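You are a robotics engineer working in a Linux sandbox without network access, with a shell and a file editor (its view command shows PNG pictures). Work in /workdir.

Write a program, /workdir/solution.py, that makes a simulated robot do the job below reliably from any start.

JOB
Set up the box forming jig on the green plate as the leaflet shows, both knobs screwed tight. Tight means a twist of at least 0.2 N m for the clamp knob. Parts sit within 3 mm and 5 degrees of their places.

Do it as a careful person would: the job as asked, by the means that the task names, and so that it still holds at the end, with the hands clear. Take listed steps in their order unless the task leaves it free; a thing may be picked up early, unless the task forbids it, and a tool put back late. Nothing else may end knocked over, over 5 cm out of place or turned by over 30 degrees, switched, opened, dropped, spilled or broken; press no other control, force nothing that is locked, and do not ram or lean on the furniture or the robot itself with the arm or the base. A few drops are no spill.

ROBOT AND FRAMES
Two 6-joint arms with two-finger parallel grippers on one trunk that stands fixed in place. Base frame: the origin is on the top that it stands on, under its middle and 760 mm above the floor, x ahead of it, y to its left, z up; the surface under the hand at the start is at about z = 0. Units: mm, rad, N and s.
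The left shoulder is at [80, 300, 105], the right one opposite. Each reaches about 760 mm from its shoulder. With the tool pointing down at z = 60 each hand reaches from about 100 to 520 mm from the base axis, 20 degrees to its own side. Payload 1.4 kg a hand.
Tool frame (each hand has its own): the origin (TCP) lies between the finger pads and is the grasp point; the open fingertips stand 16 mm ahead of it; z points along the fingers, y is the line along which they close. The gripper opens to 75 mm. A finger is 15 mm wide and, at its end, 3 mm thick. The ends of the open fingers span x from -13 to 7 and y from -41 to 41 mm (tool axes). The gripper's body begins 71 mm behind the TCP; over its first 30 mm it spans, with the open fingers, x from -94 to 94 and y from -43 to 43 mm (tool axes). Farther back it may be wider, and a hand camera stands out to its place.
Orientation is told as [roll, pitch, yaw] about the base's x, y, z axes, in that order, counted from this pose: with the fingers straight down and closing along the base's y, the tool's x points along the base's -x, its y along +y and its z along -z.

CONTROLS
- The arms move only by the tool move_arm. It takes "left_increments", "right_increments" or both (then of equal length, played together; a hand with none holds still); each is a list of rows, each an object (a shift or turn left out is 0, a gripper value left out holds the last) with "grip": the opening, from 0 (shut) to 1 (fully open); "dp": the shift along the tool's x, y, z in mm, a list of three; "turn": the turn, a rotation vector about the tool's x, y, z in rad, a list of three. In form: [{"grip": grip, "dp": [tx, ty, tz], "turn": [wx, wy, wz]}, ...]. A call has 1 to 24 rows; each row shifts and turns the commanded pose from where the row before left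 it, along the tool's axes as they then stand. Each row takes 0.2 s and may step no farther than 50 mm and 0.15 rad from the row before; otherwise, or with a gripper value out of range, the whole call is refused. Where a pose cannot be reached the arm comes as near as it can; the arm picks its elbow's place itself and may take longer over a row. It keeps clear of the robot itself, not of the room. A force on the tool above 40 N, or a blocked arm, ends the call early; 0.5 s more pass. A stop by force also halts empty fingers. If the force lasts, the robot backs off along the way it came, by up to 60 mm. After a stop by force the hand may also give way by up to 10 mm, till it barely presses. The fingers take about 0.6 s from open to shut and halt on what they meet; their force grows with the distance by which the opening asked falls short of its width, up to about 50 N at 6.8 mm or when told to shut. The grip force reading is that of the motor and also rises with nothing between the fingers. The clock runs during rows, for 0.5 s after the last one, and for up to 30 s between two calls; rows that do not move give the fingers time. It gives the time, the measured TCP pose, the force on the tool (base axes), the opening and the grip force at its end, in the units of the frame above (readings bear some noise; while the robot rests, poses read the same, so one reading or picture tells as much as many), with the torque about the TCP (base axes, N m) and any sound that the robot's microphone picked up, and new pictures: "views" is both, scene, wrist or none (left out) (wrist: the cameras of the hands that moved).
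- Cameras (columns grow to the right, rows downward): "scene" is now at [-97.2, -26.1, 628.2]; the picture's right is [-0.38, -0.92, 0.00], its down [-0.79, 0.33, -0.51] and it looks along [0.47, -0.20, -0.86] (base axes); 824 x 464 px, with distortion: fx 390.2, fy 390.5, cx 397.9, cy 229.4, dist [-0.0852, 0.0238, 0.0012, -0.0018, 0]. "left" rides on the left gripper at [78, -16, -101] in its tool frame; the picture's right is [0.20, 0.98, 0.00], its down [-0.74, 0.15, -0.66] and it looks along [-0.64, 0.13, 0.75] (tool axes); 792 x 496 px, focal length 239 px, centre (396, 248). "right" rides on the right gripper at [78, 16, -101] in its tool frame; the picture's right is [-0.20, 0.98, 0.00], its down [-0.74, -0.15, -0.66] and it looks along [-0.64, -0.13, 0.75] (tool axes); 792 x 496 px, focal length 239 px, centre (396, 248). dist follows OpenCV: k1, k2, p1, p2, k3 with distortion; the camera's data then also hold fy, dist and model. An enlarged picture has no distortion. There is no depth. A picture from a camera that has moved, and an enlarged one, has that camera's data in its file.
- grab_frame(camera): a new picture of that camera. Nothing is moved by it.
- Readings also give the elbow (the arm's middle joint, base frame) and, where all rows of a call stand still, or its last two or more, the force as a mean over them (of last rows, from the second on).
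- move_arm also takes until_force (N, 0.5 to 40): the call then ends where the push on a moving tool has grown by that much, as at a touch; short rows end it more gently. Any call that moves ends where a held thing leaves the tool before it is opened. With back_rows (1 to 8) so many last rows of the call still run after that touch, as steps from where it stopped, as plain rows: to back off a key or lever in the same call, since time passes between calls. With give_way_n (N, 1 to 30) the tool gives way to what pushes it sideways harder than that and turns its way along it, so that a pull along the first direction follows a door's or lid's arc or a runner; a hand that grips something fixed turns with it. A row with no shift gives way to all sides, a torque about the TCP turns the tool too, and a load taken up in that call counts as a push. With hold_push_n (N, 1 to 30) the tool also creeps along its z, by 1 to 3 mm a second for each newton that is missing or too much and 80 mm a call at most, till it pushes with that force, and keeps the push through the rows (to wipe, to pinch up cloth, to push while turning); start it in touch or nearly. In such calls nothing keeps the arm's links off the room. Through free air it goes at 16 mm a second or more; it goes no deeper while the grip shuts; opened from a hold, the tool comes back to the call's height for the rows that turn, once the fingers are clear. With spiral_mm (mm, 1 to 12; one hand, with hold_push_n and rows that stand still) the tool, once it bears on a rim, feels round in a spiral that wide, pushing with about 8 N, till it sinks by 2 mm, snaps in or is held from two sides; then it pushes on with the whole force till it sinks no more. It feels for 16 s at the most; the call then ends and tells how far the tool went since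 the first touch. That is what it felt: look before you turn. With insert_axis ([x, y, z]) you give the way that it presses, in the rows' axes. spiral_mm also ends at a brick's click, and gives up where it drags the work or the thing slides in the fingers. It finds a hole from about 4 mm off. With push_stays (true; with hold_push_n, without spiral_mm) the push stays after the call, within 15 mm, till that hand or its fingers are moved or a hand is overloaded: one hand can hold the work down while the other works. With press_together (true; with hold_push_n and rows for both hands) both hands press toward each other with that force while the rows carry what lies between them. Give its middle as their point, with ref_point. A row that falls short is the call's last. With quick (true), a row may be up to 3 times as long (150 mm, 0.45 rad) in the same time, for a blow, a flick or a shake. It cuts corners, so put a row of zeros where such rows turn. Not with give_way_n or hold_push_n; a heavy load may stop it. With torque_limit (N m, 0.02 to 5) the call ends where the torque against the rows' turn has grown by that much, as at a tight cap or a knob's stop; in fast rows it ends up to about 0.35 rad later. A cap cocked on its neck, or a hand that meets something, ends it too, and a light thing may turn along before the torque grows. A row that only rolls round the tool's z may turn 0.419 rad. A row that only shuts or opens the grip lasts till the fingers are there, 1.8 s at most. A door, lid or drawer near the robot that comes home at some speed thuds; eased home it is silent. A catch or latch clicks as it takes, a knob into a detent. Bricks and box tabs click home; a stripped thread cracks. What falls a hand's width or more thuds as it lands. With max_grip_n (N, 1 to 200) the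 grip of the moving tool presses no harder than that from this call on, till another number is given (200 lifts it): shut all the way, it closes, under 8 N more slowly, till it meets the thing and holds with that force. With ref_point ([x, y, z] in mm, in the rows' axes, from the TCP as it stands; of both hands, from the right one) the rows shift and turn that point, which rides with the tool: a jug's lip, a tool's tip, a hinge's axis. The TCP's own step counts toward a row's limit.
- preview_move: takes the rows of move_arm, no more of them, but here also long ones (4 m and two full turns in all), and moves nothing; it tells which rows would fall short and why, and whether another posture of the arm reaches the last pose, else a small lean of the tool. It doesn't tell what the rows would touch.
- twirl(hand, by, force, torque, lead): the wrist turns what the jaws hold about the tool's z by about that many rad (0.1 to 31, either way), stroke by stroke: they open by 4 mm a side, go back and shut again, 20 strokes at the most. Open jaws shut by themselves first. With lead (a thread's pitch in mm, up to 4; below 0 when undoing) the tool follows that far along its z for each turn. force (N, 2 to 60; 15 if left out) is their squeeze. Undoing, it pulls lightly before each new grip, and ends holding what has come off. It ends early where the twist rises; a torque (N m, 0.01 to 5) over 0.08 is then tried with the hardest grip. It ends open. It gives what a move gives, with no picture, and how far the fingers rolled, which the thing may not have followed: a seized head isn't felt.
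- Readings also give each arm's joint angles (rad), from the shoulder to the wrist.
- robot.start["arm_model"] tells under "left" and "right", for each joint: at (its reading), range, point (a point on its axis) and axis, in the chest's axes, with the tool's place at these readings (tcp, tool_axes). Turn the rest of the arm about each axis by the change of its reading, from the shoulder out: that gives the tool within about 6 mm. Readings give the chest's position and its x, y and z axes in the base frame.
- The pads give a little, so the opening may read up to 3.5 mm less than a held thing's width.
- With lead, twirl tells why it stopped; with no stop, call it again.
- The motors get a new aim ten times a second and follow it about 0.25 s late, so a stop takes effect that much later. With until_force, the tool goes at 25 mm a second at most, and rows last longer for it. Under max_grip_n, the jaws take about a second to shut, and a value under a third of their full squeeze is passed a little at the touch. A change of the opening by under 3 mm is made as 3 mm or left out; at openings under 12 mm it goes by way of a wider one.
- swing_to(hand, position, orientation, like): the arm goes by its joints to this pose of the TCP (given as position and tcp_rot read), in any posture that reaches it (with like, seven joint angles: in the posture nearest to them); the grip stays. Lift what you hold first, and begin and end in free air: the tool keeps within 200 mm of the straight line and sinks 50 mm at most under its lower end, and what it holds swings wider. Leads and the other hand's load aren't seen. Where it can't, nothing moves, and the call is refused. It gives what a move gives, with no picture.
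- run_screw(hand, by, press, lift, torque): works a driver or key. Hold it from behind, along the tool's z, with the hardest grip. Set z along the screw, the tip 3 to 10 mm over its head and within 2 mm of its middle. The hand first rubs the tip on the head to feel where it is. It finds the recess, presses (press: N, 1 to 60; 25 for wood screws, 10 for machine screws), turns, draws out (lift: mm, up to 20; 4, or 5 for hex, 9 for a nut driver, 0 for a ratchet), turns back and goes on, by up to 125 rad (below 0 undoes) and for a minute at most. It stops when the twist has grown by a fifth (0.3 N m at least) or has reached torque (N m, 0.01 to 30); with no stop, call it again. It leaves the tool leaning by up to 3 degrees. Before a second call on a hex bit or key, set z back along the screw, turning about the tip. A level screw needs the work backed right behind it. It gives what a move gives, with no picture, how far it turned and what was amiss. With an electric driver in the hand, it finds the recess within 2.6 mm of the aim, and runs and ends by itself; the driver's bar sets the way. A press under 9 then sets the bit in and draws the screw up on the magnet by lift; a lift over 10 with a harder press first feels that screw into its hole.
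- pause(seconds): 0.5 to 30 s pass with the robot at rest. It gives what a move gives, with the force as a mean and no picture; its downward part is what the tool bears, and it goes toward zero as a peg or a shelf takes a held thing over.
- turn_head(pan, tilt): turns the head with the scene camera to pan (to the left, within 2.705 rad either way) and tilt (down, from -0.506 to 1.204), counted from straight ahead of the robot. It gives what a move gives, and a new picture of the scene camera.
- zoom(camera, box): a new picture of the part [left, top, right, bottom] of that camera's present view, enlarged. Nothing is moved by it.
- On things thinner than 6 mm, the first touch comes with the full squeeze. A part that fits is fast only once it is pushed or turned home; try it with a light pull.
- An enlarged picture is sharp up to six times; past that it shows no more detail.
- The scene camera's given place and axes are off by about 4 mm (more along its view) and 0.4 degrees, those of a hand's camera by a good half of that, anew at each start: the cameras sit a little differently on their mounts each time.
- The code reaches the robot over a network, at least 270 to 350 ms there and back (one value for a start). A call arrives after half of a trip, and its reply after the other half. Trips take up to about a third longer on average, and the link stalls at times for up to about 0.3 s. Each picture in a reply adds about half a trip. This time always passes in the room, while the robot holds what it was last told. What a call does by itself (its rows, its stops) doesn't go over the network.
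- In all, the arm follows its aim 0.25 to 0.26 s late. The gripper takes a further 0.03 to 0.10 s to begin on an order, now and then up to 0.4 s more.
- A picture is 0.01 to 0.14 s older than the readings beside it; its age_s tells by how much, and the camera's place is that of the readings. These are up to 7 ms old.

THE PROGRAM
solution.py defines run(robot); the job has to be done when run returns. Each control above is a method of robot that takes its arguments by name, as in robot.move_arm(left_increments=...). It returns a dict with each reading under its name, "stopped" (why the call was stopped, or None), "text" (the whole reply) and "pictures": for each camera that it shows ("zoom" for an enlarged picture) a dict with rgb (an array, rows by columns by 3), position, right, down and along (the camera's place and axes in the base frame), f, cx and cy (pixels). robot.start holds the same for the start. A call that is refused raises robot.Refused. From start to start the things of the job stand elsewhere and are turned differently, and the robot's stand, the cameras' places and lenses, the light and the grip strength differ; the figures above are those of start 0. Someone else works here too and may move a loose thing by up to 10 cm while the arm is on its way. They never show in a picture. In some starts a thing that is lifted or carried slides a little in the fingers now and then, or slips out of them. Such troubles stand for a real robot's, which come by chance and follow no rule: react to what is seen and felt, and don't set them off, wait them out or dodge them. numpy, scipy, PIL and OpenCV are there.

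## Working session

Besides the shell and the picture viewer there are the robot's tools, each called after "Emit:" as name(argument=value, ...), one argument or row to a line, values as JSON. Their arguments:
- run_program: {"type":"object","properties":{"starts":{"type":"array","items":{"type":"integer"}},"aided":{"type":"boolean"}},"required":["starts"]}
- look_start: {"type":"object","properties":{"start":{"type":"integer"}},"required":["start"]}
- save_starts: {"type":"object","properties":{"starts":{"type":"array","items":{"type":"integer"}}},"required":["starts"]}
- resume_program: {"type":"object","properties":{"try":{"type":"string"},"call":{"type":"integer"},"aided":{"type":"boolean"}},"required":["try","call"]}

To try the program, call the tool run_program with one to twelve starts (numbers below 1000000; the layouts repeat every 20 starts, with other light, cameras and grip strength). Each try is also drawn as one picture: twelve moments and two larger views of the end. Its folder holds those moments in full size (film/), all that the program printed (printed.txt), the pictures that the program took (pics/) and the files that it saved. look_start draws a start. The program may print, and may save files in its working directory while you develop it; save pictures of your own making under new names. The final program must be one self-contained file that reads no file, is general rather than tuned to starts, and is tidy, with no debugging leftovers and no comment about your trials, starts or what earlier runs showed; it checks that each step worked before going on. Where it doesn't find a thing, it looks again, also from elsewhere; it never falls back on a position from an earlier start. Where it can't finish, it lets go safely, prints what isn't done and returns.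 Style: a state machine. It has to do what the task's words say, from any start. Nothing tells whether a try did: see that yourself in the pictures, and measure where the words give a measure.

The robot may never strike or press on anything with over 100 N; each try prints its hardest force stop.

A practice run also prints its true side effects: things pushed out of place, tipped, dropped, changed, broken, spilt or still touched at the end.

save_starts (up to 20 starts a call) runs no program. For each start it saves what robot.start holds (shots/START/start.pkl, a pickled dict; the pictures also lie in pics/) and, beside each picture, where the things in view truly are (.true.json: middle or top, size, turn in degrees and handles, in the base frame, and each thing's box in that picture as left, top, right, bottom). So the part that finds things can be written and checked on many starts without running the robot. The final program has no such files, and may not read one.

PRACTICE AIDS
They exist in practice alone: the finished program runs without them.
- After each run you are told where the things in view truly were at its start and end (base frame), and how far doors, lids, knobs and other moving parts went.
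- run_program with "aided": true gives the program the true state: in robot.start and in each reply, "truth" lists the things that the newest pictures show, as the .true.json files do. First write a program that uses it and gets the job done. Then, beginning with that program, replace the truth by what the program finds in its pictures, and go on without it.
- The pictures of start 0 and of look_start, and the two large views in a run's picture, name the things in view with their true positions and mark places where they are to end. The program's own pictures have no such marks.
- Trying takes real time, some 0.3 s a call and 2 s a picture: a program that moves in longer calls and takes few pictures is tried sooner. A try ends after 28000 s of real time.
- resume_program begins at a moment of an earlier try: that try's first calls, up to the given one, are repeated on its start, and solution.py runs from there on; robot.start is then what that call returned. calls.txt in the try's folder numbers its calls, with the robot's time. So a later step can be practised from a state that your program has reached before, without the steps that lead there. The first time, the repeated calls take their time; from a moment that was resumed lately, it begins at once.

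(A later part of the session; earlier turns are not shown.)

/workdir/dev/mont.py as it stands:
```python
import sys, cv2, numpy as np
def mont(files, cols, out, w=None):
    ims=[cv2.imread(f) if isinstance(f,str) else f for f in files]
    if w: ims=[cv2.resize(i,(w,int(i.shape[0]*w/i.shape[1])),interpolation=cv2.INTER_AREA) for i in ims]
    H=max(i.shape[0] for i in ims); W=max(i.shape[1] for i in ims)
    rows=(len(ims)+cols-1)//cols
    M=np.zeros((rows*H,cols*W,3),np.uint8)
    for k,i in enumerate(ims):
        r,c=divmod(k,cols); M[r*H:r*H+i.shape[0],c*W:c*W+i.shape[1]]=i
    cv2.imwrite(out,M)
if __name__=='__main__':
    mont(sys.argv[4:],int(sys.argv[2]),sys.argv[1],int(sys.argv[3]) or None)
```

```bash
cd /workdir; tail -45 src/b_shapes.py; head -30 src/c_fit.py; cat src/d_*.py src/e_*.py
```

```text
    sheet.paint('bright', lattice([-135, -10, 100], np.linspace(-195, 195, 7), [0]), UP)
    shape, leaning = Shape(), pose(rotation([0, -56 * DEG, 0])) @ flat(150, 0)
    shape.join(sheet, leaning)
    shape.solid(np.concatenate([carry(leaning, lattice([-150, 150], [-212, 212], [-0.5])), lattice([190], [-212, 212], [0])]))
    return shape


SHAPES = {'plate': plate_shape(), 'block': block_shape(), 'fence': fence_shape(), 'knob': knob_shape(),
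          'former': former_shape(), 'stick': stick_shape(), 'leaflet': leaflet_shape()}


def stand_shape(feet):
    """The head's pole and the feet of the arms."""
    shape = Shape()
    shape.post(0, 0, 55, (0, 25))
    shape.post(0, 0, 30, (0, 400))
    for x, y, _ in feet:
        shape.box((x - 38, x + 38), (y - 102, y + 102), (0, 12))
        shape.post(x, y, 46, (0, 130))
    return shape


def finger_points(opening, side):
    z = np.array([16, 12, 8, 4, 0, -5, -11, -18, -26, -35, -45, -55, -66])
    back, thick = np.interp(-z, [-16, 43, 66], [-7, -49, -70]), np.interp(-z, [-16, 11, 55], [3, 9, 27])
    return np.concatenate([np.column_stack([7 + share * (back - 7), side * (opening / 2 + outer * thick), z])
                           for share in np.linspace(0, 1, 5) for outer in (0, 1)])


def hand_points(opening):
    """Points all over the fingers, the gripper's body, its camera and the wrist, in the tool's frame."""
    wide = max(45, opening / 2 + 29)
    rings = [circle(radius, z, 16) - [44, 0, 0] for radius, z in ((50, -100), (70, -145), (70, -200))]
    return np.concatenate([finger_points(opening, -1), finger_points(opening, 1), *rings,
                           lattice(np.linspace(-94, 10, 9), np.linspace(-wide, wide, 9), [-67]),
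                           lattice(np.linspace(20, 102, 6), np.linspace(-32, 32, 5), [-90])])


def hand_shape(opening):
    """What the hand hides from its own camera."""
    shape = Shape()
    for side in (-1, 1):
        shape.solid(np.concatenate([finger_points(opening + wider, side) for wider in (-1.5, 4)]) + [0.5, 0, 1.5])
    shape.box((-94, 11), (-opening / 2 - 32, opening / 2 + 32), (-170, -66))
    return shape
# ---------------------------------------------------------------- pictures and model fitting

class Picture:
    """A picture without distortion. Pixel coordinates count from the middle of the first pixel."""

    def __init__(self, data):
        self.rgb = np.ascontiguousarray(data['rgb'])
        self.f, self.centre = data['f'], np.array([data['cx'], data['cy']]) - 0.5
        self.size = np.array(self.rgb.shape[1::-1])
        if data.get('dist') is not None:
            lens = np.array([[self.f, 0, self.centre[0]], [0, data.get('fy', self.f), self.centre[1]], [0, 0, 1]])
            plain = lens.copy()
            plain[1, 1] = self.f
            self.rgb = cv2.undistort(self.rgb, lens, np.asarray(data['dist'], float), None, plain)
        self.told = pose(upright(np.transpose([data['right'], data['down'], data['along']])), data['position'])
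        self.smooth = cv2.GaussianBlur(self.rgb.astype(np.float32), (0, 0), 0.7)
        self.distances, self.hues = {}, None

    def project(self, local):
        return self.centre + self.f * local[..., :2] / np.maximum(local[..., 2:], 1.0)

    def rays(self, pixels):
        plane = (np.asarray(pixels, float) - self.centre) / self.f
        return np.concatenate([plane, np.ones(plane.shape[:-1] + (1,))], -1)

    def contains(self, pixels, margin=0):
        return np.all((pixels >= margin) & (pixels <= self.size - 1 - margin), -1)

    def sample(self, pixels, image=None):
        image = self.smooth if image is None else image
# ---------------------------------------------------------------- arms

def spins(axis, angles):
    """Poses turned about the x, y or z axis (0, 1 or 2) by each of the angles."""
    result = np.tile(np.eye(4), np.shape(angles) + (1, 1))
    i, j = (axis + 1) % 3, (axis + 2) % 3
    result[..., i, i] = result[..., j, j] = np.cos(angles)
    result[..., j, i], result[..., i, j] = np.sin(angles), -np.sin(angles)
    return result


class Chain:
    """Kinematics of one arm, for many poses at once. The arm's plane is written as radius + i height."""

    def __init__(self, start, hand):
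        model, used = start['arm_model'][hand], [0, 1, 3, 4, 5, 6]
        chest = pose(np.array(start['chest axes']).T, start['chest position'])
        points = carry(chest, np.array(model['point'])[used])
        axes = unit(np.array(model['axis'])[used] @ chest[:3, :3].T)
        signs = np.where([1, 0, 0, 0, 1, 1], -np.sign(axes[0, 2]), 1)
        axes *= signs[:, None]
        tool = chest @ pose(upright(np.array(model['tool_axes']).T), model['tcp'])
        centre = points[5] + axes[5] * ((points[4] - points[5]) @ axes[5])
        wrist = pose(upright(np.column_stack([axes[4], np.cross(axes[5], axes[4]), axes[5]])), centre)
        self.foot, self.hand = points[0] * [1, 1, 0], inverse(wrist) @ tool
        radial = unit((centre - self.foot) * [1, 1, 0])
        self.shoulder, elbow, end, centre = (complex((p - self.foot) @ radial, p[2]) for p in (*points[1:4], centre))
        self.upper, self.fore = abs(elbow - self.shoulder), abs(end - elbow)
        self.stub = (centre - end) * np.exp(1j * math.atan2(-axes[4, 2], axes[4] @ radial))
        limits = (np.array(model['range'])[used].T - np.array(model['at'])[used]) * signs + self.angles(tool)
        self.low, self.high = np.sort(limits, 0)

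    def angles(self, frames):
        """Joint angles, counted from the stretched arm; not a number where a pose is too far away."""
        wrist = frames @ inverse(self.hand)
        x, y, z = np.moveaxis(wrist[..., :3, 3] - self.foot, -1, 0)
        bearing = np.arctan2(y, x)
        turn = spins(2, -bearing) @ wrist
        pitch = np.arctan2(turn[..., 0, 2], turn[..., 2, 2])
        reach = np.hypot(x, y) + 1j * z - self.stub * np.exp(-1j * pitch) - self.shoulder
        cosine = (self.upper ** 2 + abs(reach) ** 2 - self.fore ** 2) / (2 * self.upper * abs(reach))
        upper = np.angle(reach) + np.arccos(np.clip(cosine, -1, 1))
        fore = np.angle(reach - self.upper * np.exp(1j * upper))
        result = np.stack([-bearing, -upper, upper - fore, pitch + fore, -np.arcsin(np.clip(turn[..., 1, 2], -1, 1)),
                           np.arctan2(turn[..., 1, 0], turn[..., 1, 1])], -1)
        return np.where(np.abs(cosine)[..., None] < 1, result, np.nan)

    def frames(self, angles):
        upper, fore, pitch = np.moveaxis(np.cumsum(angles[..., 1:4], -1), -1, 0)
        centre = self.shoulder + self.upper * np.exp(-1j * upper) + self.fore * np.exp(-1j * fore) \
            + self.stub * np.exp(-1j * pitch)
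        wrist = spins(1, pitch) @ spins(0, angles[..., 4]) @ spins(2, angles[..., 5])
        wrist[..., 0, 3], wrist[..., 2, 3] = centre.real, centre.imag
        return pose(None, self.foot) @ spins(2, -angles[..., 0]) @ wrist @ self.hand

    def slack(self, angles):
        """How far the joints are from their nearest limit, or the elbow from being straight."""
        room = np.minimum(angles - self.low, self.high - angles).min(-1)
        return np.nan_to_num(np.minimum(room, angles[..., 2] - 0.3), nan=-1.0)


class Calibration:
    """Where a hand truly is: a Kalman filter on the errors of the arm's foot, its joints and its camera's mount."""
    NOISE = spread(0.6, 0.4, 0.12, 0.15)

    def __init__(self, chain, mount):
        self.chain, self.mount = chain, mount
        self.errors = np.zeros(18)
        self.doubt = np.diag(np.array([15, 15, 8, DEG, 1.3 * DEG, DEG] + [1.5 * DEG] * 3 + [2.5 * DEG] * 3
                                      + [1.5, 1.5, 2.0] + [0.3 * DEG] * 3) ** 2)

    def foot(self, errors):
        foot = pose(None, self.chain.foot)
        return nudged(foot, errors[:6]) @ inverse(foot)

    def hand(self, angles, errors=None):
        errors = self.errors if errors is None else errors
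        return self.foot(errors) @ self.chain.frames(angles + errors[6:12])

    def camera(self, angles, errors=None):
        errors = self.errors if errors is None else errors
        return self.hand(angles, errors) @ nudged(self.mount, errors[12:])

    def lens(self):
        return nudged(self.mount, self.errors[12:])

    def angles(self, frames):
        """The motor angles that truly bring the hand to these poses."""
        return self.chain.angles(inverse(self.foot(self.errors)) @ frames) - self.errors[6:12]

    def rates(self, model, angles):
        here = model(angles)
        return np.column_stack([difference(model(angles, self.errors + step), here) / 1e-4
                                for step in np.eye(18) * 1e-4])

    def camera_doubt(self, angles):
        rates = self.rates(self.camera, angles)
        return rates @ self.doubt @ rates.T + 4 * self.NOISE

    def learn(self, model, angles, seen, noise):
        """Takes in that the hand or the camera (model) was seen at this pose."""
        before = self.errors
        for _ in range(3):
            rates = self.rates(model, angles)
            gain = self.doubt @ rates.T @ np.linalg.inv(rates @ self.doubt @ rates.T + noise + self.NOISE)
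            self.errors = before + gain @ (difference(seen, model(angles)) + rates @ (self.errors - before))
        self.doubt = self.doubt - gain @ rates @ self.doubt
        self.doubt = (self.doubt + self.doubt.T) / 2


def read_pose(reply, hand):
    return pose(Rotation.from_euler('xyz', reply[hand + '_tcp_rot']).as_matrix() @ DOWN, reply[hand + '_position'])
# ---------------------------------------------------------------- motion

class Setback(Exception):
    """A step did not go as planned."""


class Terrain:
    """A height map of the bench in steps of 1 mm, for keeping the hand and its load clear."""
    CORNER, SIZE = np.array([-150, -850]), (950, 1700)

    def __init__(self, bodies, low=None, floor=BOARD_TOP):
        """Boards may lie anywhere but close to the part low, which shows by its foot how high the ground is."""
        self.heights, self.widened = np.full(self.SIZE, floor, np.float32), {}
        if low is not None:
            corners = carry(low.pose, low.shape.corners)
            (x0, y0), (x1, y1) = self.cells(corners.min(0) - 35), self.cells(corners.max(0) + 35)
            self.heights[x0:x1, y0:y1] = np.clip(corners[:, 2].min(), 0, floor)
        for body in bodies:
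            for planes, middle, radius, _ in body.shape.solids:
                normals = planes[:, :3] @ body.pose[:3, :3].T
                self.draw(normals, planes[:, 3] - normals @ body.pose[:3, 3], carry(body.pose, middle), radius)

    def cells(self, points):
        return np.clip(np.round(points[..., :2] - self.CORNER).astype(int), 0, np.array(self.SIZE) - 1)

    def draw(self, normals, offsets, middle, radius):
        (x0, y0), (x1, y1) = self.cells(middle - radius), self.cells(middle + radius + 1)
        x, y = np.arange(x0, x1)[:, None] + self.CORNER[0], np.arange(y0, y1)[None] + self.CORNER[1]
        top, bottom = np.inf, -np.inf
        for (a, b, c), d in zip(normals, offsets):
            level = -(a * x + b * y + d) / (c if abs(c) > 1e-4 else 1e-4)
            top, bottom = (top, np.maximum(bottom, level)) if c < -1e-4 else (np.minimum(top, level), bottom)
        patch = self.heights[x0:x1, y0:y1]
        patch[:] = np.where(top > bottom, np.maximum(patch, top), patch)

    def gap(self, frames, points, margin):
        """For each pose: how high the points lie above whatever stands within the margin of them."""
        if margin not in self.widened:
            disc = cv2.getStructuringElement(cv2.MORPH_ELLIPSE, (2 * margin + 1,) * 2)
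            self.widened[margin] = cv2.dilate(self.heights, disc)
        world = points @ np.swapaxes(frames[..., :3, :3], -1, -2) + frames[..., None, :3, 3]
        cells = self.cells(world)
        return (world[..., 2] - self.widened[margin][cells[..., 0], cells[..., 1]]).min(-1)


class Arm:
    """Moves one hand. Poses are true ones. Each move adds to the motors' aim what the last reading still lacks."""
    SLACK, OPEN = 0.04, 75.0

    def __init__(self, robot, name):
        self.robot, self.name, self.chain = robot, name, Chain(robot.start, name)
        self.note(robot.start)
        read = read_pose(robot.start, name)
        self.model = Calibration(self.chain, inverse(read) @ Picture(robot.start['pictures'][name]).told)
        self.model.learn(self.model.hand, self.angles, read, spread(8, 8, 4, 4))
        self.outward = math.copysign(1, self.chain.foot[1])
        self.parked, self.load = False, None

    def note(self, reply):
        self.angles = self.chain.angles(read_pose(reply, self.name))
        self.width, self.torque = reply[self.name + '_grip_width'], reply[self.name + '_wrist_torque'][2]
        return reply

    @property
    def pose(self):
        return self.model.hand(self.angles)

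    def body(self):
        """The arm as it stands, roughly."""
        shape, chain = Shape(), self.chain
        elbow = chain.shoulder + chain.upper * np.exp(-1j * self.angles[1])
        end = elbow + chain.fore * np.exp(-1j * self.angles[1:3].sum())
        joints = [carry(flat(*chain.foot, -self.angles[0]), [p.real, 0, p.imag]) for p in (chain.shoulder, elbow, end)]
        for a, b in zip(joints, joints[1:]):
            shape.solid(np.concatenate([joint + circle(40, z, 8) for joint in (a, b) for z in (-25, 25)]))
        shape.solid(carry(self.pose, hand_points(self.width)))
        return Body(shape, np.eye(4))

    def picture(self):
        return Picture(self.robot.grab_frame(camera=self.name)['pictures'][self.name])

    def slack(self, frames):
        return self.chain.slack(self.model.angles(frames))

    def play(self, rows, **options):
        """Runs the rows and tells whether the torque limit ended them; any other stop is a setback."""
        self.parked = False
        for i in range(0, len(rows), 24):
            stopped = self.note(self.robot.move_arm(**{self.name + '_increments': rows[i:i + 24]}, **options))['stopped']
            if stopped and 'torque_limit' in options and 'torque' in stopped:
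                return True
            if self.load and self.width < self.load.width - 7:
                self.load = None
                raise Setback('the part has left the %s hand' % self.name)
            if stopped:
                raise Setback(stopped)
        return False

    def rows(self, legs, step):
        """Rows along legs of closely spaced motor angles; each leg begins and ends gently."""
        if any(np.isnan(leg).any() or self.chain.slack(leg[-1]) < -0.01 for leg in legs):
            raise Setback('the way is out of reach')
        rows, here = [], self.chain.frames(self.angles)
        for leg in legs:
            frames = self.chain.frames(leg)
            twists = np.array([difference(b, a) for a, b in zip(frames, frames[1:])])
            effort = np.maximum(np.linalg.norm(twists[:, :3], axis=1) / step, np.linalg.norm(twists[:, 3:], axis=1) / 0.13)
            effort = np.concatenate([[0], np.cumsum(effort + 1e-9)])
            paces = np.ones(math.ceil(effort[-1] + 1) if effort[-1] > 0.5 else 1)
            paces[[0, -1]] = 0.5
            marks = np.cumsum(paces) / paces.sum() * effort[-1]
            for frame in self.chain.frames(np.column_stack([np.interp(marks, effort, joint) for joint in leg.T])):
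                move = inverse(here) @ frame
                rows.append({'dp': move[:3, 3].tolist(), 'turn': rotation_vector(move[:3, :3]).tolist()})
                here = frame
        return rows

    def shift(self, target, step=20.0, **options):
        """Moves in a straight line."""
        here = self.pose
        frames = np.array([between(here, target, share) for share in np.linspace(0, 1, 30)])
        return self.play(self.rows([self.model.angles(frames)], step), **options)

    def nudge(self, height):
        """Raises or lowers the aim; the soft joints turn what the hand cannot follow into a push."""
        self.shift(raised(self.pose, height), 6.0)

    def settle(self, target, tolerance=0.8):
        """Corrects for the joints' friction and sag until the readings agree with the target."""
        for _ in range(6):
            gap = difference(target, self.pose)
            if length(gap[:2]) < tolerance and abs(gap[2]) < 1.5 * tolerance and length(gap[3:]) < tolerance * DEG:
                return
            self.shift(target)

    def upward(self, frame, height):
        """Motor angles on the way up from a pose; the hand leans outward where it cannot point down."""
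        lean = np.cross(frame[:3, 3] - self.chain.foot, UP)
        leans = np.array([nudged(frame, np.append([0, 0, 0], unit(lean) * angle)) for angle in np.arange(0, 0.9, 0.03)])
        frames = np.repeat(leans[None], 12, 0)
        frames[:, :, 2, 3] = np.linspace(frame[2, 3], max(height, frame[2, 3]), 12)[:, None]
        angles = self.model.angles(frames)
        slack = self.chain.slack(angles)
        slack = np.minimum(slack, min(self.SLACK, slack[0, 0]))
        return angles[np.arange(12), slack.argmax(1)]

    def travel(self, target, terrain):
        """Goes up, across and down to the target, as low as is clear for the hand and its load."""
        here, points = self.pose, hand_points(self.width)
        if self.load:
            points = np.concatenate([points, carry(self.load.pose, self.load.shape.points())])
        for height in np.arange(max(here[2, 3], target[2, 3]), 300, 12):
            up, down = self.upward(here, height), self.upward(target, height)[::-1]
            across = np.linspace(up[-1], down[0], 80)
            if terrain.gap(self.model.hand(across), points, 12).min() > 12:
                break
        else:
            raise Setback('there is no clear way')
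        self.play(self.rows([leg for leg in (up, across, down) if not np.abs(leg[-1] - leg[0]).max() < 0.003], 40.0))

    def grip(self, opening):
        self.play([{'grip': float(np.clip(opening / self.OPEN, 0, 1))}])

    def park(self, terrain):
        """Swings out to its own side, clear of the other arm and of the scene camera's view."""
        if not self.parked:
            swung = flat(*self.chain.foot, self.outward * 88 * DEG)
            self.travel(swung @ pose(rotation([0, -25 * DEG, 0]) @ DOWN, [390, 0, 190]), terrain)
            self.parked = True
```

```bash
cd /workdir; cat src/f_*.py src/g_*.py
```

```text
# ---------------------------------------------------------------- finding things

def resting(turn, height):
    return pose(rotation(np.array(turn) * DEG), [0, 0, height])


# The ways in which each thing can lie on level ground; the first is the right way up.
RESTS = {'plate': [np.eye(4)], 'leaflet': [np.eye(4)], 'former': [np.eye(4)],
         'block': [np.eye(4), resting([0, 90, 0], 22), resting([63.64, -63.64, 0], 12.7)],
         'fence': [np.eye(4), resting([90, 0, 0], 15), resting([0, 90, 0], 58)],
         'knob': [np.eye(4), resting([0, 90, 0], 13), resting([180, 0, 0], 20.5)],
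         'stick': [np.eye(4), resting([0, 88, 0], 7.6)]}
BENCH = np.array([[60, -680], [560, 480]])


class Finder:
    """Looks for things anywhere in a picture: by colour first, then by outline, then by an exact fit."""

    def __init__(self, picture, camera):
        self.picture, self.camera = picture, camera
        self.colours, self.known = picture.colours().copy(), []
        self.random = np.random.default_rng(1)

    def explain(self, body, covers=False):
        """Leaves this body's own colours out of the search, or, if nothing can lie in front of it, all that it covers."""
        self.known.append(body)
        layers = range(len(COLOURS)) if covers else [body.shape.colour()]
        for _, _, _, points in body.shape.solids:
            local = carry(inverse(self.camera.pose) @ body.pose, points)
            if local[:, 2].max() > 20:
                pixels = np.clip(self.picture.project(local[local[:, 2] > 10]), -2e4, 2e4)
                for layer in layers:
                    cv2.fillConvexPoly(self.colours[layer], cv2.convexHull(np.round(pixels / 2).astype(np.int32)), 0)

    def cells(self, local):
        cells = (self.picture.project(local) / 2 + 0.5).astype(int)
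        return np.clip(cells[..., 1], 0, self.colours.shape[1] - 1), np.clip(cells[..., 0], 0, self.colours.shape[2] - 1)

    def tint(self, shape, frames):
        """How well the spots of colour that face the camera match the picture, for each pose."""
        local = inverse(self.camera.pose) @ frames
        turn = np.swapaxes(local[:, :3, :3], 1, 2)
        points = shape.spots[:, :3] @ turn + local[:, None, :3, 3]
        facing = np.clip(-((shape.spots[:, 3:6] @ turn) * unit(points)).sum(2), 0, 0.5)
        facing *= 0.3 + np.maximum(frames[:, 2, :3] @ shape.spots[:, 3:6].T, 0)
        match = self.colours[(shape.spots[:, 6].astype(int),) + self.cells(points)]
        return (match * facing).sum(1) / (facing.sum(1) + 1e-6)

    def halo(self, shape, frames):
        """How much of the shape's main colour lies just outside it, for each pose."""
        local = inverse(self.camera.pose) @ frames
        points = shape.corners @ np.swapaxes(local[:, :3, :3], 1, 2) + local[:, None, :3, 3]
        ways = circle(1, 0, 14)
        outermost = (self.picture.project(points) @ ways[:, :2].T).argmax(1)
        around = np.take_along_axis(points, outermost[..., None], 1) + 6 * ways
        return self.colours[(shape.colour(),) + self.cells(around)].mean(1)

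    def looks(self, shape, frames):
        return self.tint(shape, frames) * (1 - 0.7 * self.halo(shape, frames))

    def outline(self, shape, frames, blur):
        """How well the lines that face the camera lie on edges, for each pose."""
        if not len(shape.lines):
            return np.ones(len(frames))
        lines = shape.lines[::len(shape.lines) // 110 + 1]
        local = inverse(self.camera.pose) @ frames
        turn = np.swapaxes(local[:, :3, :3], 1, 2)
        points = lines[:, :3] @ turn + local[:, None, :3, 3]
        facing = np.minimum(*(((lines[:, i:i + 3] @ turn) * points).sum(2) for i in (8, 11))) < 0
        way = self.picture.project(points + lines[:, 3:6] @ turn) - self.picture.project(points)
        bins = np.round(np.arctan2(way[..., 0], -way[..., 1]) / (math.pi / 8)).astype(int) % 8
        apart = self.picture.edge_distances(2)[(bins,) + self.cells(points)] * 2 * points[..., 2] / self.picture.f
        weight = facing * lines[:, 7]
        return (weight / (1 + (apart / blur) ** 2)).sum(1) / weight.sum(1)

    def guesses(self, shape, rest, ground, count=20000):
        """Random poses that put a spot of the shape on a pixel of its colour."""
        colour = shape.colour()
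        spots = carry(rest, shape.spots[shape.spots[:, 6] == colour, :3]) + UP * ground
        rows, columns = np.nonzero(self.colours[colour] > 0.5)
        rays = self.picture.rays(np.column_stack([columns, rows]) * 2) @ self.camera.pose[:3, :3].T
        eye = self.camera.pose[:3, 3]
        places = eye[:2] + rays[:, :2] * (spots[:, 2].mean() - eye[2]) / np.minimum(rays[:, 2:], -1e-3)
        rays = rays[np.all((places > BENCH[0]) & (places < BENCH[1]), 1)]
        if not len(rays):
            return np.zeros((0, 4, 4))
        rays, spots = (table[self.random.integers(len(table), size=count)] for table in (rays, spots))
        frames = spins(2, self.random.uniform(-math.pi, math.pi, count))
        frames[:, :3, 3] = eye + rays * (spots[:, 2:] - eye[2]) / rays[:, 2:] + UP * ground \
            - np.einsum('nij,nj->ni', frames[:, :3, :3], spots)
        return frames @ rest

    def candidates(self, shape, rest, loose, keep):
        """The best few poses near this way of lying. A loose thing may lie on a board or hang over its edge."""
        frames = self.guesses(shape, rest, 6 * loose)
        frames = frames[np.argsort(-self.looks(shape, frames))[:5000]]
        size, middle = np.ptp(shape.corners, axis=0).max() / 2, np.append(shape.corners.mean(0), 1)

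        def merit(poses, blur):
            leaning = 1 - poses[:, 2, :3] @ rest[2, :3]
            return self.looks(shape, poses) * self.outline(shape, poses, blur) * (1 - 1.5 * leaning)

        def leaders(poses, merits, count):
            chosen = []
            while len(chosen) < count and merits.max(initial=0) > 0.05:
                chosen.append(merits.argmax())
                near = np.linalg.norm((poses - poses[chosen[-1]]) @ middle, axis=1) < 0.4 * size
                alike = (poses[:, :3, :3] * poses[chosen[-1], :3, :3]).sum((1, 2)) > 2.5
                merits = np.where(near & alike, 0, merits)
            return poses[chosen]

        step = 2 + size / 10
        best = leaders(frames, merit(frames, step), 50)
        if not len(best):
            return best
        for _ in range(9):
            turn = min(step / size, 0.3)
            jitter = self.random.standard_normal((len(best), 30, 5)) * [step, step, turn * loose, turn * loose, turn]
            jitter *= np.linspace(0, 1.2, 30)[:, None]
            moves = spins(0, jitter[..., 2]) @ spins(1, jitter[..., 3]) @ spins(2, jitter[..., 4])
            centres = (best @ middle)[:, None, :3]
            moves[..., :3, 3] = centres + jitter[..., :3] * [1, 1, 0] - (moves[..., :3, :3] @ centres[..., None])[..., 0]
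            frames, step = moves @ best[:, None], max(0.75 * step, 1.0)
            merits = merit(frames.reshape(-1, 4, 4), step + 1).reshape(len(best), -1)
            best = frames[np.arange(len(best)), merits.argmax(1)]
        return leaders(best, merits.max(1), keep)

    def afloat(self, shape, frame, ground):
        """The pose moved along the line of sight until the shape no longer lies in what is under it."""
        way = unit(self.camera.pose[:3, 3] - frame[:3, 3])
        frames = np.array([pose(None, way * distance) @ frame for distance in range(0, 70, 3)])
        return frames[np.argmax(ground.gap(frames, shape.points(), 0) > -6)]

    def find(self, kind, count, shape=None, ground=None, ghosts=()):
        """The poses of up to count things of this kind, the surest first. Loose things come with their ground."""
        shape, loose, fits, chosen = shape or SHAPES[kind], ground is not None, [], []
        for rest in RESTS[kind]:
            for frame in self.candidates(shape, rest, loose, 3 * (count - len(chosen)) + 2):
                body = Body(shape, self.afloat(shape, frame, ground) if loose else frame)
                doubt = spread(3, 4, 5, 5) if loose else spread(3, 0.1, 0.02, 2)
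                support, seen = Fit([(self.picture, self.camera)], [body], {body: doubt}, self.known).solve(2).support(body)
                if all(length(body.pose[:3, 3] - ghost) > 15 for ghost in ghosts):
                    fits.append((body, support * seen / (seen + 8) * (1 if rest is RESTS[kind][0] else 0.9)))
            while fits and len(chosen) < count:
                qualities = [support * self.looks(shape, body.pose[None])[0] for body, support in fits]
                if max(qualities) < (0.2 if rest is RESTS[kind][-1] else 0.45):
                    break
                chosen.append(fits.pop(int(np.argmax(qualities)))[0])
                chosen[-1].quality = max(qualities)
                self.explain(chosen[-1])
            if len(chosen) == count:
                break
        self.qualities = [body.quality for body in chosen]
        return [body.pose for body in chosen]


# ---------------------------------------------------------------- choosing grasps

X, Y = np.eye(3)[:2]
# Middle between the jaws, line along which they close, width, how far that middle lies ahead of the TCP, cost.
PINCHES = {'block': [((0, 13, 15), X, 44, 10, 0), ((13, 0, 15), Y, 44, 10, 0), ((-10, 13, 15), Y, 18, 10, 1),
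                     ((13, -10, 15), X, 18, 10, 1), ((-8, 13, 15), UP, 30, 10, 1), ((13, -8, 15), UP, 30, 10, 1),
                     ((13, 13, 15), UP, 30, 10, 1)],
           'fence': [((0, 0, 12), Y, 30, 9, 0), ((25, 0, 12), Y, 30, 9, 2), ((0, 0, 12), UP, 24, 9, 0),
                     ((25, 0, 12), UP, 24, 9, 2)],
           'knob': [((0, 0, 14), Y, 26, 6.5, 0)],
           'former': [((0, 0, 35), Y, 20, 6, 0)],
           'stick': [((0, 0, 87), Y, 20.5, 9, 0), ((0, 0, 58), Y, 15.5, 9, 1)]}
# In how many turns about its upright axis a part looks and works the same.
SYMMETRY = {'block': 1, 'fence': 2, 'knob': 8, 'former': 2, 'stick': 24}
PLAY, LIFT = 11.0, 40.0


def lift_for(shape, frame, tools):
    """How far the hand has to rise from a grasp to be clear of the part."""
    return np.maximum(LIFT, carry(frame, shape.corners)[:, 2].max() + 24 - tools[..., 2, 3])


class Grasps:
    """All the ways to take one kind of part: poses of the tool in the part's frame, with widths and costs."""

    def __init__(self, kind):
        self.shape, rows = SHAPES[kind], []
        self.turns = spins(2, np.arange(SYMMETRY[kind]) * 2 * math.pi / SYMMETRY[kind])
        for point, axis, width, depth, cost in PINCHES[kind]:
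            first, hand = X if axis is UP else UP, hand_points(width + 6)
            for pitch, side, shallower in itertools.product(np.arange(24) * 15 * DEG, (-1, 1), (0, 4)):
                along = rotation(axis * pitch) @ first
                frame = pose(np.column_stack([np.cross(side * axis, along), side * axis, along]),
                             point - along * (depth + shallower))
                points = carry(frame, hand)
                if all((points @ planes[:, :3].T + planes[:, 3]).max(1).min() > 2 for planes, *_ in self.shape.solids):
                    rows.append((frame, width, cost / 2 + shallower / 4))
        self.frames, self.widths, self.base = (np.array(column) for column in zip(*rows))

    def costs(self, arm, frame, terrain, twist=0.0):
        """For each turn of the part at this pose and each grasp, the cost to this arm; infinite where it cannot be made.

        With a twist, the hand has to point down and be able to turn that far clockwise.
        """
        tools = (frame @ self.turns)[:, None] @ self.frames
        steep = np.arccos(np.clip(-tools[..., 2, 2], -1, 1))
        costs, fair = np.full(steep.shape, np.inf), steep < (5 if twist else 58) * DEG
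        lifted, twisted = tools[fair], tools[fair] @ flat(0, 0, 0, twist)
        lifted[:, 2, 3] += lift_for(self.shape, frame, lifted)
        slack = np.zeros(steep.shape)
        slack[fair] = np.min([arm.slack(each) for each in (tools[fair], lifted, twisted)], 0)
        for width in np.unique(self.widths):
            chosen, points = (slack > 0.06) & (self.widths == width), hand_points(width + PLAY)
            fingers, body = points[points[:, 2] > -40], points[points[:, 2] <= -40]
            tight = np.minimum(terrain.gap(tools[chosen], fingers, 2), terrain.gap(tools[chosen], body, 6) - 4)
            roomy = np.minimum(terrain.gap(tools[chosen], fingers, 6), terrain.gap(tools[chosen], body, 15) / 6)
            costs[chosen] = 3 * np.clip(1 - slack[chosen] / 0.25, 0, 1) + 0.7 * np.clip(3.5 - roomy, 0, 3.5) \
                + np.where(tight > 1.0, 0, np.inf)
        return costs + self.base + (steep / (30 * DEG)) ** 2


GRASPS = {kind: Grasps(kind) for kind in PINCHES}


class Transfer:
    """One carrying of a part: by which arm, in which grasp, to which pose, and to which slot of the jig if to any."""

    def __init__(self, cost, part, arm, grasp, width, target, slot):
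        self.cost, self.part, self.arm, self.grasp, self.width = cost, part, arm, grasp, width
        self.target, self.slot, self.source, self.tries = target, slot, part.pose, 0

    def hover(self, frame):
        tool = frame @ self.grasp
        return raised(tool, lift_for(self.part.shape, frame, tool))


def first_transfer(part, places, arms, source, terrain):
    """The first carrying on the cheapest way to a slot. Places are pairs of a pose and its slot, or None for a stage."""
    grasps, regrip = GRASPS[part.kind], 8.0
    putting = np.array([[grasps.costs(arm, frame, terrain, slot.twist if slot else 0) for arm in arms]
                        for frame, slot in places])
    taking = np.array([grasps.costs(arm, part.pose, source) for arm in arms])
    for arm, costs in zip(arms, taking):
        alike = ((part.pose @ grasps.turns)[:, None] @ grasps.frames * arm.pose)[..., :3, :3].sum((2, 3))
        costs += 0.6 if arm.parked else 0.15 * np.arccos(np.clip((alike - 1) / 2, -1, 1))
    table = putting.min(2)
    rest = np.array([0.0 if slot else np.inf for _, slot in places])
    for _ in range(3):
        rest = np.minimum(rest, regrip + (table + (table + rest[:, None, None]).min(0)).min((1, 2)))
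    totals = taking.min(1) + table + rest[:, None, None]
    place, hand, i = np.unravel_index(totals.argmin(), totals.shape)
    taken, put = grasps.turns[taking[hand, :, i].argmin()], grasps.turns[putting[place, hand, :, i].argmin()]
    return Transfer(totals[place, hand, i], part, arms[hand], taken @ grasps.frames[i], grasps.widths[i],
                    places[place][0] @ put @ inverse(taken), places[place][1])


def widest_stroke(arms, centre, terrain):
    """The arm, the first yaw and the span of the best clockwise stroke of a hand that points down at this point."""
    yaws, options = np.arange(72) * 5 * DEG, []
    tools = pose(None, centre) @ spins(2, yaws) @ pose(DOWN)
    for arm in arms:
        slack = np.minimum(arm.slack(tools), arm.slack(pose(None, UP * 25) @ tools))
        slack[terrain.gap(tools, hand_points(42), 2) < 0.5] = -1
        for steps in (32, 24, 16):
            least = np.min([np.roll(slack, i) for i in range(steps + 1)], 0)
            if least.max() > 0.05:
                options.append((steps + 5 * min(least.max(), 0.4) - 2 * arm.parked, arm, yaws[least.argmax()], steps * 5 * DEG))
    if not options:
        raise Setback('no hand can turn the knob')
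    return max(options, key=lambda option: option[0])[1:]
```

```bash
cd /workdir; cat src/h_*.py; cat dev/dev.py dev/util.py dev/m.py
```

```text
# ---------------------------------------------------------------- what is where

SMALL = ('knob', 'stick')


class Part(Body):
    def __init__(self, kind, frame, doubt=None):
        super().__init__(SHAPES[kind], frame)
        self.kind, self.doubt = kind, doubt

    def level(self, limit):
        """A small part's tilt is hard to see; within this limit it is taken to lie on level ground."""
        middle = self.shape.corners.mean(0)
        for rest in RESTS[self.kind] if self.kind in SMALL else ():
            axis, wanted = self.pose[:3, 2], rest[2, 2]
            excess = math.acos(np.clip(axis[2], -1, 1)) - math.acos(wanted)
            if abs(excess) < limit:
                turned = rotation(unit(np.cross(axis, UP)) * excess) @ self.pose[:3, :3]
                self.pose = pose(turned, carry(self.pose, middle) - turned @ middle)


class Load(Body):
    """A part in a hand, with poses in the tool's frame: as it was taken, and as it was last seen."""

    def __init__(self, part, frame, width):
        super().__init__(part.shape, frame)
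        self.kind, self.taken, self.width = part.kind, frame, width


class Slot:
    """A place in the jig, in the plate's frame. A part enters it at this height above its seat, a knob with a twist."""

    def __init__(self, kind, frame, entry, twist=0.0):
        self.kind, self.frame, self.entry, self.twist = kind, frame, entry, twist
        self.part, self.done = None, False

    def holds(self, plate, part):
        """Whether the part sits in its seat or, if it is a knob, on its thread."""
        local = inverse(plate.pose @ self.frame) @ part.pose
        turned = 0 if self.kind in SMALL else wrap(yaw_of(local), 2 * math.pi / SYMMETRY[self.kind])
        height = self.entry + 1.5 if self.twist else 3.5 if self.kind == 'stick' else 2.0
        return part.kind == self.kind and length(local[:2, 3]) < 2.5 and -3 < local[2, 3] < height \
            and tilt_of(local) < 4.5 * DEG and abs(turned) < 3.5 * DEG


def leaflet_slots():
    """The places of the parts, in the leaflet's order."""
    corners = ((87, 52), (-87, 52), (-87, -52), (87, -52))
    return [*(Slot('block', flat(*xy, PLATE_TOP, i * math.pi / 2), PIN_TOP - PLATE_TOP) for i, xy in enumerate(corners)),
            *(Slot('fence', flat(*xy, PLATE_TOP), STUD_TOP - PLATE_TOP) for xy in STUDS),
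            *(Slot('knob', flat(*xy, PLATE_TOP + FENCE_TOP), STUD_TOP - PLATE_TOP - FENCE_TOP, 0.9) for xy in STUDS),
            Slot('former', flat(0, 0, PLATE_TOP), BLOCK_TOP),
            Slot('stick', flat(*SOCKET, PLATE_TOP), SOCKET_TOP - PLATE_TOP)]


def enlarged(robot, camera, whole, points, factor):
    """Enlarged parts of a camera's present view, round points that are given in the camera's frame."""
    half = whole.size / (2 * factor)
    middles = np.clip(whole.project(np.asarray(points)), half, whole.size - half)
    return [robot.zoom(camera=camera, box=np.concatenate([middle - half, middle + half]).tolist())['pictures']['zoom']
            for middle in middles]


class View:
    """A picture from a hand's camera, with an enlarged part where it looks at something small."""

    def __init__(self, arm, focus):
        lens = arm.model.lens()
        self.arm, self.camera, self.pictures = arm, Body(None, arm.model.camera(arm.angles)), [arm.picture()]
        self.riders, self.fit, self.mapping = [Body(hand_shape(arm.width), inverse(lens))], None, np.eye(4)
        subject, eye = (arm.load, lens) if arm.load else (focus, self.camera.pose)
        if subject and subject.kind in SMALL:
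            middle = carry(inverse(eye) @ subject.pose, subject.shape.corners.mean(0))
            factor = 4 if subject.kind == 'knob' else 2.5
            self.pictures += map(Picture, enlarged(arm.robot, arm.name, self.pictures[0], [middle], factor))
        if arm.load:
            self.examine(arm.load, Body(None, lens))
            self.riders.append(Body(arm.load.shape, inverse(lens) @ arm.load.pose))

    def examine(self, load, lens):
        """Finds how the part lies in the hand, first near to how it was taken."""
        pitch, roll = (0.7, 5) if load.kind == 'knob' else (3, 1.2)
        fits = []
        for slide, swing in ((2.5, pitch), (7, 12)):
            body = Body(load.shape, load.taken)
            doubt = np.diag(np.array([slide, 1.2, slide, 0.7 * DEG, swing * DEG, roll * DEG]) ** 2)
            fit = Fit([(self.pictures[-1], lens)], [body], {body: levered(doubt, load.taken[:3, 3])}, (), self.riders)
            fits.append((fit.solve().support()[0] - 0.06 * len(fits), body.pose, fit))
            if fits[0][0] > 0.68:
                break
        self.grasp_support, load.pose, self.held = max(fits, key=lambda entry: entry[0])

    def shows(self, body):
        support, seen = self.fit.support(body)
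        return support > 0.47 and seen > 15

    def misses(self, body):
        support, seen = self.fit.support(body)
        return support < 0.3 and seen > 50


class Bench:
    """The plate, the parts and the obstacles as they were last seen."""
    HEAD_VIEWS = ((-0.3, 1.0, [(280, 130), (280, -150), (280, -430)]),
                  (0.35, 1.0, [(200, 330), (420, 280), (150, 90), (400, 0)]),
                  (-0.8, 0.95, [(200, -580), (440, -520), (150, -200), (420, -250)]))

    def __init__(self, robot, arms):
        self.robot, self.arms = robot, arms
        self.slots, self.loose, self.plate, self.ghosts = leaflet_slots(), [], None, []
        self.fixed = [Body(stand_shape([arm.chain.foot for arm in arms]), np.eye(4))]

    def jig(self):
        return [self.plate] + [slot.part for slot in self.slots if slot.part] if self.plate else []

    def whole_jig(self):
        shape = Shape()
        for body in self.jig():
            shape.join(body.shape, inverse(self.plate.pose) @ body.pose)
        return Body(shape, self.plate.pose)

    def move_jig(self, frame):
        change = frame @ inverse(self.plate.pose)
        for body in self.jig():
            body.pose = change @ body.pose

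    def terrain(self, without=None, low=None):
        return Terrain([body for body in self.fixed + self.jig() + self.loose if body is not without], low)

    def missing(self, kind):
        return sum(slot.kind == kind and not slot.part for slot in self.slots) - sum(part.kind == kind for part in self.loose)

    def scene(self, number):
        """A finder for a large picture from the head."""
        pan, tilt, aims = self.HEAD_VIEWS[number % len(self.HEAD_VIEWS)]
        overview = self.robot.turn_head(pan=pan, tilt=tilt)['pictures']['scene']
        whole = Picture(overview)
        aims = carry(inverse(whole.told), [(x, y, BOARD_TOP) for x, y in aims])
        picture = mosaic(overview, enlarged(self.robot, 'scene', whole, aims, 2.45))
        finder = Finder(picture, Body(None, picture.told))
        for body in self.fixed + [arm.body() for arm in self.arms]:
            finder.explain(body, covers=True)
        return finder

    def find_jig(self, finder):
        """Finds the plate with what it holds; as it lies flat, it also corrects the camera's pose."""
        views = [(finder.picture, finder.camera)]
        jig = self.whole_jig() if self.plate else Body(SHAPES['plate'], None)
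        if not self.plate or Fit(views, [jig], {jig: spread(6, 2, 0.2, 2)}, finder.known).solve().support()[0] < 0.45:
            found = finder.find('plate', 1, jig.shape)
            if not found:
                return False
            jig.pose = found[0]
            finder.known.pop()
        jig.pose = flat(*jig.pose[:2, 3], 0, yaw_of(jig.pose))
        Fit(views, [jig], {finder.camera: spread(4, 6, 0.4, 0.4), jig: spread(10, 0.05, 0.01, 2)}, finder.known).solve(0)
        self.plate = self.plate or Body(SHAPES['plate'], jig.pose)
        self.move_jig(jig.pose)
        return True

    def survey(self, number):
        """Looks at everything anew from the head, with the arms out of the way."""
        finder = self.scene(number)
        if not self.find_jig(finder):
            raise Setback('the plate is not in sight')
        if len(self.fixed) == 1:
            self.fixed += [Body(SHAPES['leaflet'], frame) for frame in finder.find('leaflet', 1)]
            finder.explain(self.fixed[-1], covers=True)
        seated = [slot for slot in self.slots if slot.part]
        if seated:
            doubts = {slot.part: spread(0.3, 0.3, 0.1, 0.3) for slot in seated}
            self.check = fit = Fit([(finder.picture, finder.camera)], self.jig(), doubts, finder.known).solve(0)
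            for slot in seated:
                support, seen = fit.support(slot.part)
                if support < 0.3 and seen > 20:
                    slot.part, slot.done = None, False
        self.loose = []
        self.spot(finder, self.ghosts)

    def spot(self, finder, ghosts=()):
        """Looks for the parts that are missing."""
        for body in self.jig() + self.loose:
            finder.explain(body)
        ground = Terrain(self.jig(), floor=0)
        for kind in ('former', 'stick', 'block', 'fence', 'knob'):
            if self.missing(kind) > 0:
                for frame in finder.find(kind, self.missing(kind), None, ground, ghosts):
                    sight = np.append(unit(finder.camera.pose[:3, 3] - frame[:3, 3]) * 5, [0, 0, 0])
                    self.loose.append(Part(kind, frame, spread(3, 2, 4, 12 if kind == 'knob' else 4) + np.outer(sight, sight)))
                    self.loose[-1].level(10 * DEG)
                    self.loose[-1].quality = finder.qualities.pop(0)

    def spot_in(self, view):
        if any(self.missing(kind) > 0 for kind in PINCHES):
            finder = Finder(view.pictures[0], view.camera)
            for body in self.fixed + [Body(rider.shape, view.camera.pose @ rider.pose) for rider in view.riders]:
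                finder.explain(body, covers=True)
            self.spot(finder)

    def look(self, arm, focus=None):
        """Fits what a hand's camera shows. The view's mapping leads from the bench's poses to where that arm finds them."""
        view = View(arm, focus)
        camera, views = view.camera, [(picture, view.camera) for picture in view.pictures]
        near = [part for part in self.loose if length(part.pose[:3, 3] - arm.pose[:3, 3]) < 200 or part is focus]
        bodies, others = self.jig() + near, [part for part in self.loose if part not in near]
        doubts = {camera: arm.model.camera_doubt(arm.angles)}
        rough = Fit(views[:1], self.jig(), dict(doubts), self.loose, view.riders)
        doubts.update({part: part.doubt for part in near})
        doubts.update({part: spread(0.5, 0.2, 0.2, 0.7) for part in self.jig()[1:] if part is not focus})
        if focus:
            doubts[focus] = focus.doubt
        view.fit = Fit(views, bodies, doubts, others, view.riders)
        support, seen = rough.solve().support()
        if support < 0.45 or seen < 40:
            camera.pose = rough.origin[0]
        if focus:
            Fit(views[-1:], [focus], {focus: focus.doubt}, [body for body in bodies if body is not focus], view.riders).solve()
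        view.fit.solve(0)
        if view.shows(self.plate) and view.fit.support(self.plate)[1] > 60:
            arm.model.learn(arm.model.camera, arm.angles, camera.pose, view.fit.covariance(camera))
        for body, origin in zip(view.fit.free[1:], view.fit.origin[1:]):
            if not view.shows(body):
                body.pose = origin
        if focus:
            focus.level(4 * DEG)
        view.mapping = arm.model.camera(arm.angles) @ inverse(camera.pose)
        return view


# ---------------------------------------------------------------- development wrapper
import pickle, time, os, glob, traceback
np.set_printoptions(linewidth=200, suppress=True, precision=1)
np.set_printoptions(legacy='1.25')
def dg(t): return np.concatenate([t[:3], t[3:] / DEG])
class Log:
    def __init__(s, robot, n0=0):
        s.r = robot; s.start = robot.start; s.last = robot.start; s.Refused = robot.Refused; s.n = n0; s.notes = []
    def __getattr__(s, name):
        def f(**k):
            r = getattr(s.r, name)(**k); s.n += 1
            if 'left_position' in r or 'right_position' in r: s.last = {**s.last, **r}
            odd = {q: v for q, v in r.items() if v and 'joints allow' not in q and not q.startswith(('left_', 'right_', 'chest', 'head')) and q not in ('t', 'text', 'pictures', 'truth')}
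            if odd: say('   #%d %s' % (s.n, name), str(odd)[:200])
            return r
        return f
class P(pickle.Pickler):
    def persistent_id(s, o):
        if isinstance(o, Log): return ('robot',)
        if isinstance(o, type) and globals().get(o.__name__) is o and o.__module__ == __name__: return ('class', o.__name__)
        if isinstance(o, Shape):
            for k, v in SHAPES.items():
                if v is o: return ('shape', k)
        if isinstance(o, Fit): return ('none',)
class U(pickle.Unpickler):
    def persistent_load(s, p):
        return {'robot': lambda: s.R, 'class': lambda: globals()[p[1]], 'shape': lambda: SHAPES[p[1]], 'none': lambda: None}[p[0]]()
OUT = []
def say(*a):
    with open('log.txt', 'a') as f: print(*a, file=f)
def overlay(fits, name):
    pics = list(dict.fromkeys(p for fit in fits for p, _ in fit.views)); ims = []
    for pic in pics:
        k = 2 if pic.size[0] < 1000 else 1
        im = cv2.resize(pic.rgb[..., ::-1], None, fx=k, fy=k, interpolation=cv2.INTER_CUBIC).copy()
        for s in [s for fit in fits for s in fit.sights if s.picture is pic]:
            px = s.locate()[0]; sure = s.sure
            for p, u in zip(px, sure):
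                cv2.circle(im, tuple((((p + 0.5) * k - 0.5) * 16).round().astype(int)), 16, (0, 255, 0) if u > 0.5 else (0, 0, 255), -1, cv2.LINE_AA, 4)
        cv2.imwrite(name + 'z' * len(ims) + '.jpg', im, [cv2.IMWRITE_JPEG_QUALITY, 85]); ims.append(im)
def sup(fit, b=None): return '%.2f/%d' % fit.support(b)
_look = Bench.look
def look(self, arm, focus=None, *a, **k):
    t0 = time.process_time(); J = self.robot.job
    V = _look(self, arm, focus, *a, **k); C = V.mapping
    n = self.robot.n; overlay([V.fit] + ([V.held] if arm.load else []), 'v%03d' % n)
    line = '  v%d %.1fs plate %s C %s' % (n, time.process_time() - t0, sup(V.fit, self.plate), dg(difference(C @ arm.pose, arm.pose)))
    if focus: line += ' focus %s at %s tilt %.1f' % (sup(V.fit, focus), focus.pose[:3, 3], tilt_of(focus.pose) / DEG)
    if focus and J.state == 'release': line += ' seat %s' % dg(difference(focus.pose, J.plan.target))
    if arm.load: line += ' held %s slip %s off %s' % (sup(V.held), dg(difference(arm.load.pose @ inverse(arm.load.taken), np.eye(4))), dg(difference(inverse(C) @ arm.pose @ arm.load.pose, J.plan.target)))
    low = ['%s:%s' % (getattr(b, 'kind', 'plate'), sup(V.fit, b)) for b in V.fit.bodies if V.fit.support(b)[0] < 0.4 and V.fit.support(b)[1] > 30]
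    say(line, 'LOW' if low else '', *low)
    return V
Bench.look = look
_spot = Bench.spot
def spot(self, finder, *a):
    t0 = time.process_time(); old = list(self.loose); _spot(self, finder, *a)
    f = Fit([(finder.picture, finder.camera)], self.jig() + self.loose, {finder.camera: spread(0.01, 0.01, 0.001, 0.001)}).solve(0); overlay([f], 's%03d' % self.robot.n)
    tr = self.robot.last.get('truth') or []
    say('  s%d %.1fs plate' % (self.robot.n, time.process_time() - t0), self.plate.pose[:3, 3], '%.1f' % (yaw_of(self.plate.pose) / DEG), *['| %s %s t%.0f q%.2f' % (p.kind, p.pose[:3, 3].round(), tilt_of(p.pose) / DEG, p.quality) for p in self.loose if p not in old],
        'MISSING' * any(self.missing(k) for k in PINCHES), *[k for k in PINCHES if self.missing(k)])
    if getattr(self, 'check', None): say('  seated', *[sup(self.check, b) for b in self.check.bodies]); self.check = None
Bench.spot = spot
_print = print
def print(*a, **k):
    if not k: say('!!', *a)
    _print(*a, **k)
_step = Job.step
def step(self):
    R = self.robot; R.job = self
    with open('ck%03d_%s.pkl' % (R.n, self.state), 'wb') as f: P(f).dump(self)
    st = self.state; say('#%d t=%.0f %s' % (R.n, R.last['t'], st)); t0 = time.process_time()
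    _step(self)
    if st in ('choose', 'approach') and self.state in ('approach', 'grip') and self.plan:
        T = self.plan; say('%s %s %s cost %.1f w %s steep %.0f from %s to %s %s %.1fs' % ('==' if st == 'choose' else '  =', T.part.kind, T.arm.name, T.cost, T.width, math.acos(min(1, -(T.part.pose @ T.grasp)[2, 2])) / DEG, T.part.pose[:3, 3], T.target[:3, 3], 'slot' if T.slot else 'STAGE', time.process_time() - t0))
    if st == 'tighten' and hasattr(self, 'twists'): say('  twists', np.round(np.array(self.twists) * 100)); del self.twists
    if st in ('insert', 'thread') and self.plan.arm.load: say('  height %.1f' % self.height(), R.last[self.plan.arm.name + '_ft_force'])
Job.step = step
def run(robot):
    R = Log(robot)
    if RESUME:
        d, n = RESUME; R.n = n
        with open(sorted(glob.glob('/workdir/runs/%s*/ck%03d_*.pkl' % (d, n)), key=os.path.getmtime)[-1], 'rb') as f:
            u = U(f); u.R = R; job = u.load()
    else: job = Job(R)
    R.job = job
    try: (experiment if EXPERIMENT else Job.run)(job)
    finally: say('end t=%.0f calls %d' % (R.last['t'], R.n))
import sys; sys.path.insert(0,'/workdir/dev')
from base import *
from mont import mont
class Cam:
    def __init__(s,p):
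        s.img=p['rgb']; s.f=p['f']; s.cx=p['cx']; s.cy=p['cy']; s.fy=p.get('fy',s.f)
        R=np.array([p['right'],p['down'],p['along']],float).T
        U,_,Vt=np.linalg.svd(R); s.T=pose(U@Vt,p['position'])
    def proj(s,X,T=None):
        T=s.T if T is None else T
        c=(np.asarray(X,float)-T[:3,3])@T[:3,:3]
        return np.stack([s.cx+s.f*c[...,0]/c[...,2], s.cy+s.fy*c[...,1]/c[...,2]],-1)
    def back(s,uv,z,T=None):
        T=s.T if T is None else T
        uv=np.asarray(uv,float)
        d=np.stack([(uv[...,0]-s.cx)/s.f,(uv[...,1]-s.cy)/s.fy,np.ones(uv.shape[:-1])],-1)@T[:3,:3].T
        return T[:3,3]+d*((z-T[2,3])/d[...,2])[...,None]
def load(run, start='*'):
    import glob
    return pickle.load(open(glob.glob(f'/workdir/runs/{run:03d}_start{start}/log.pkl')[0],'rb'))
import os
def src(*names):
    g={}
    code=''.join(open(f'/workdir/src/{n}').read() for n in sorted(os.listdir('/workdir/src')) if n.endswith('.py') and (not names or n[0] in names))
    open('/tmp/_src.py','w').write(code)
    exec(compile(code,'/tmp/_src.py','exec'),g)
    return {k:v for k,v in g.items() if not k.startswith('__')}
def draw(fit, up=1, only=None):
    ims=[]
    for pic,cam in fit.views:
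        im=cv2.resize(pic.rgb[...,::-1],None,fx=up,fy=up,interpolation=cv2.INTER_CUBIC).copy()
        for s in fit.sights:
            if s.picture is pic:
                px=s.locate()[0]
                sure=s.match(px,0.5)[1] if s.found is not None else np.zeros(len(px))
                for p,u in zip(px,sure):
                    cv2.circle(im,tuple((((p+0.5)*up-0.5)*16).round().astype(int)),14,(0,255,0) if u>0.5 else (0,0,255),-1,cv2.LINE_AA,4)
        ims.append(im)
    return ims
import sys,cv2,glob,numpy as np
sys.path.insert(0,'/workdir/dev')
from mont import mont
# m.py run cols x0,y0,x1,y1 n n n
d=glob.glob('/workdir/runs/%s*'%sys.argv[1])[0]; box=[int(v) for v in sys.argv[3].split(',')]
ims=[cv2.imread(d+'/v%03d.jpg'%int(n))[box[1]:box[3],box[0]:box[2]] for n in sys.argv[4:]]
c=int(sys.argv[2]); s=min(1,1500/(c*ims[0].shape[1]))
mont([cv2.resize(i,None,fx=s,fy=s,interpolation=cv2.INTER_AREA) for i in ims],c,'/workdir/out/a.png')
```

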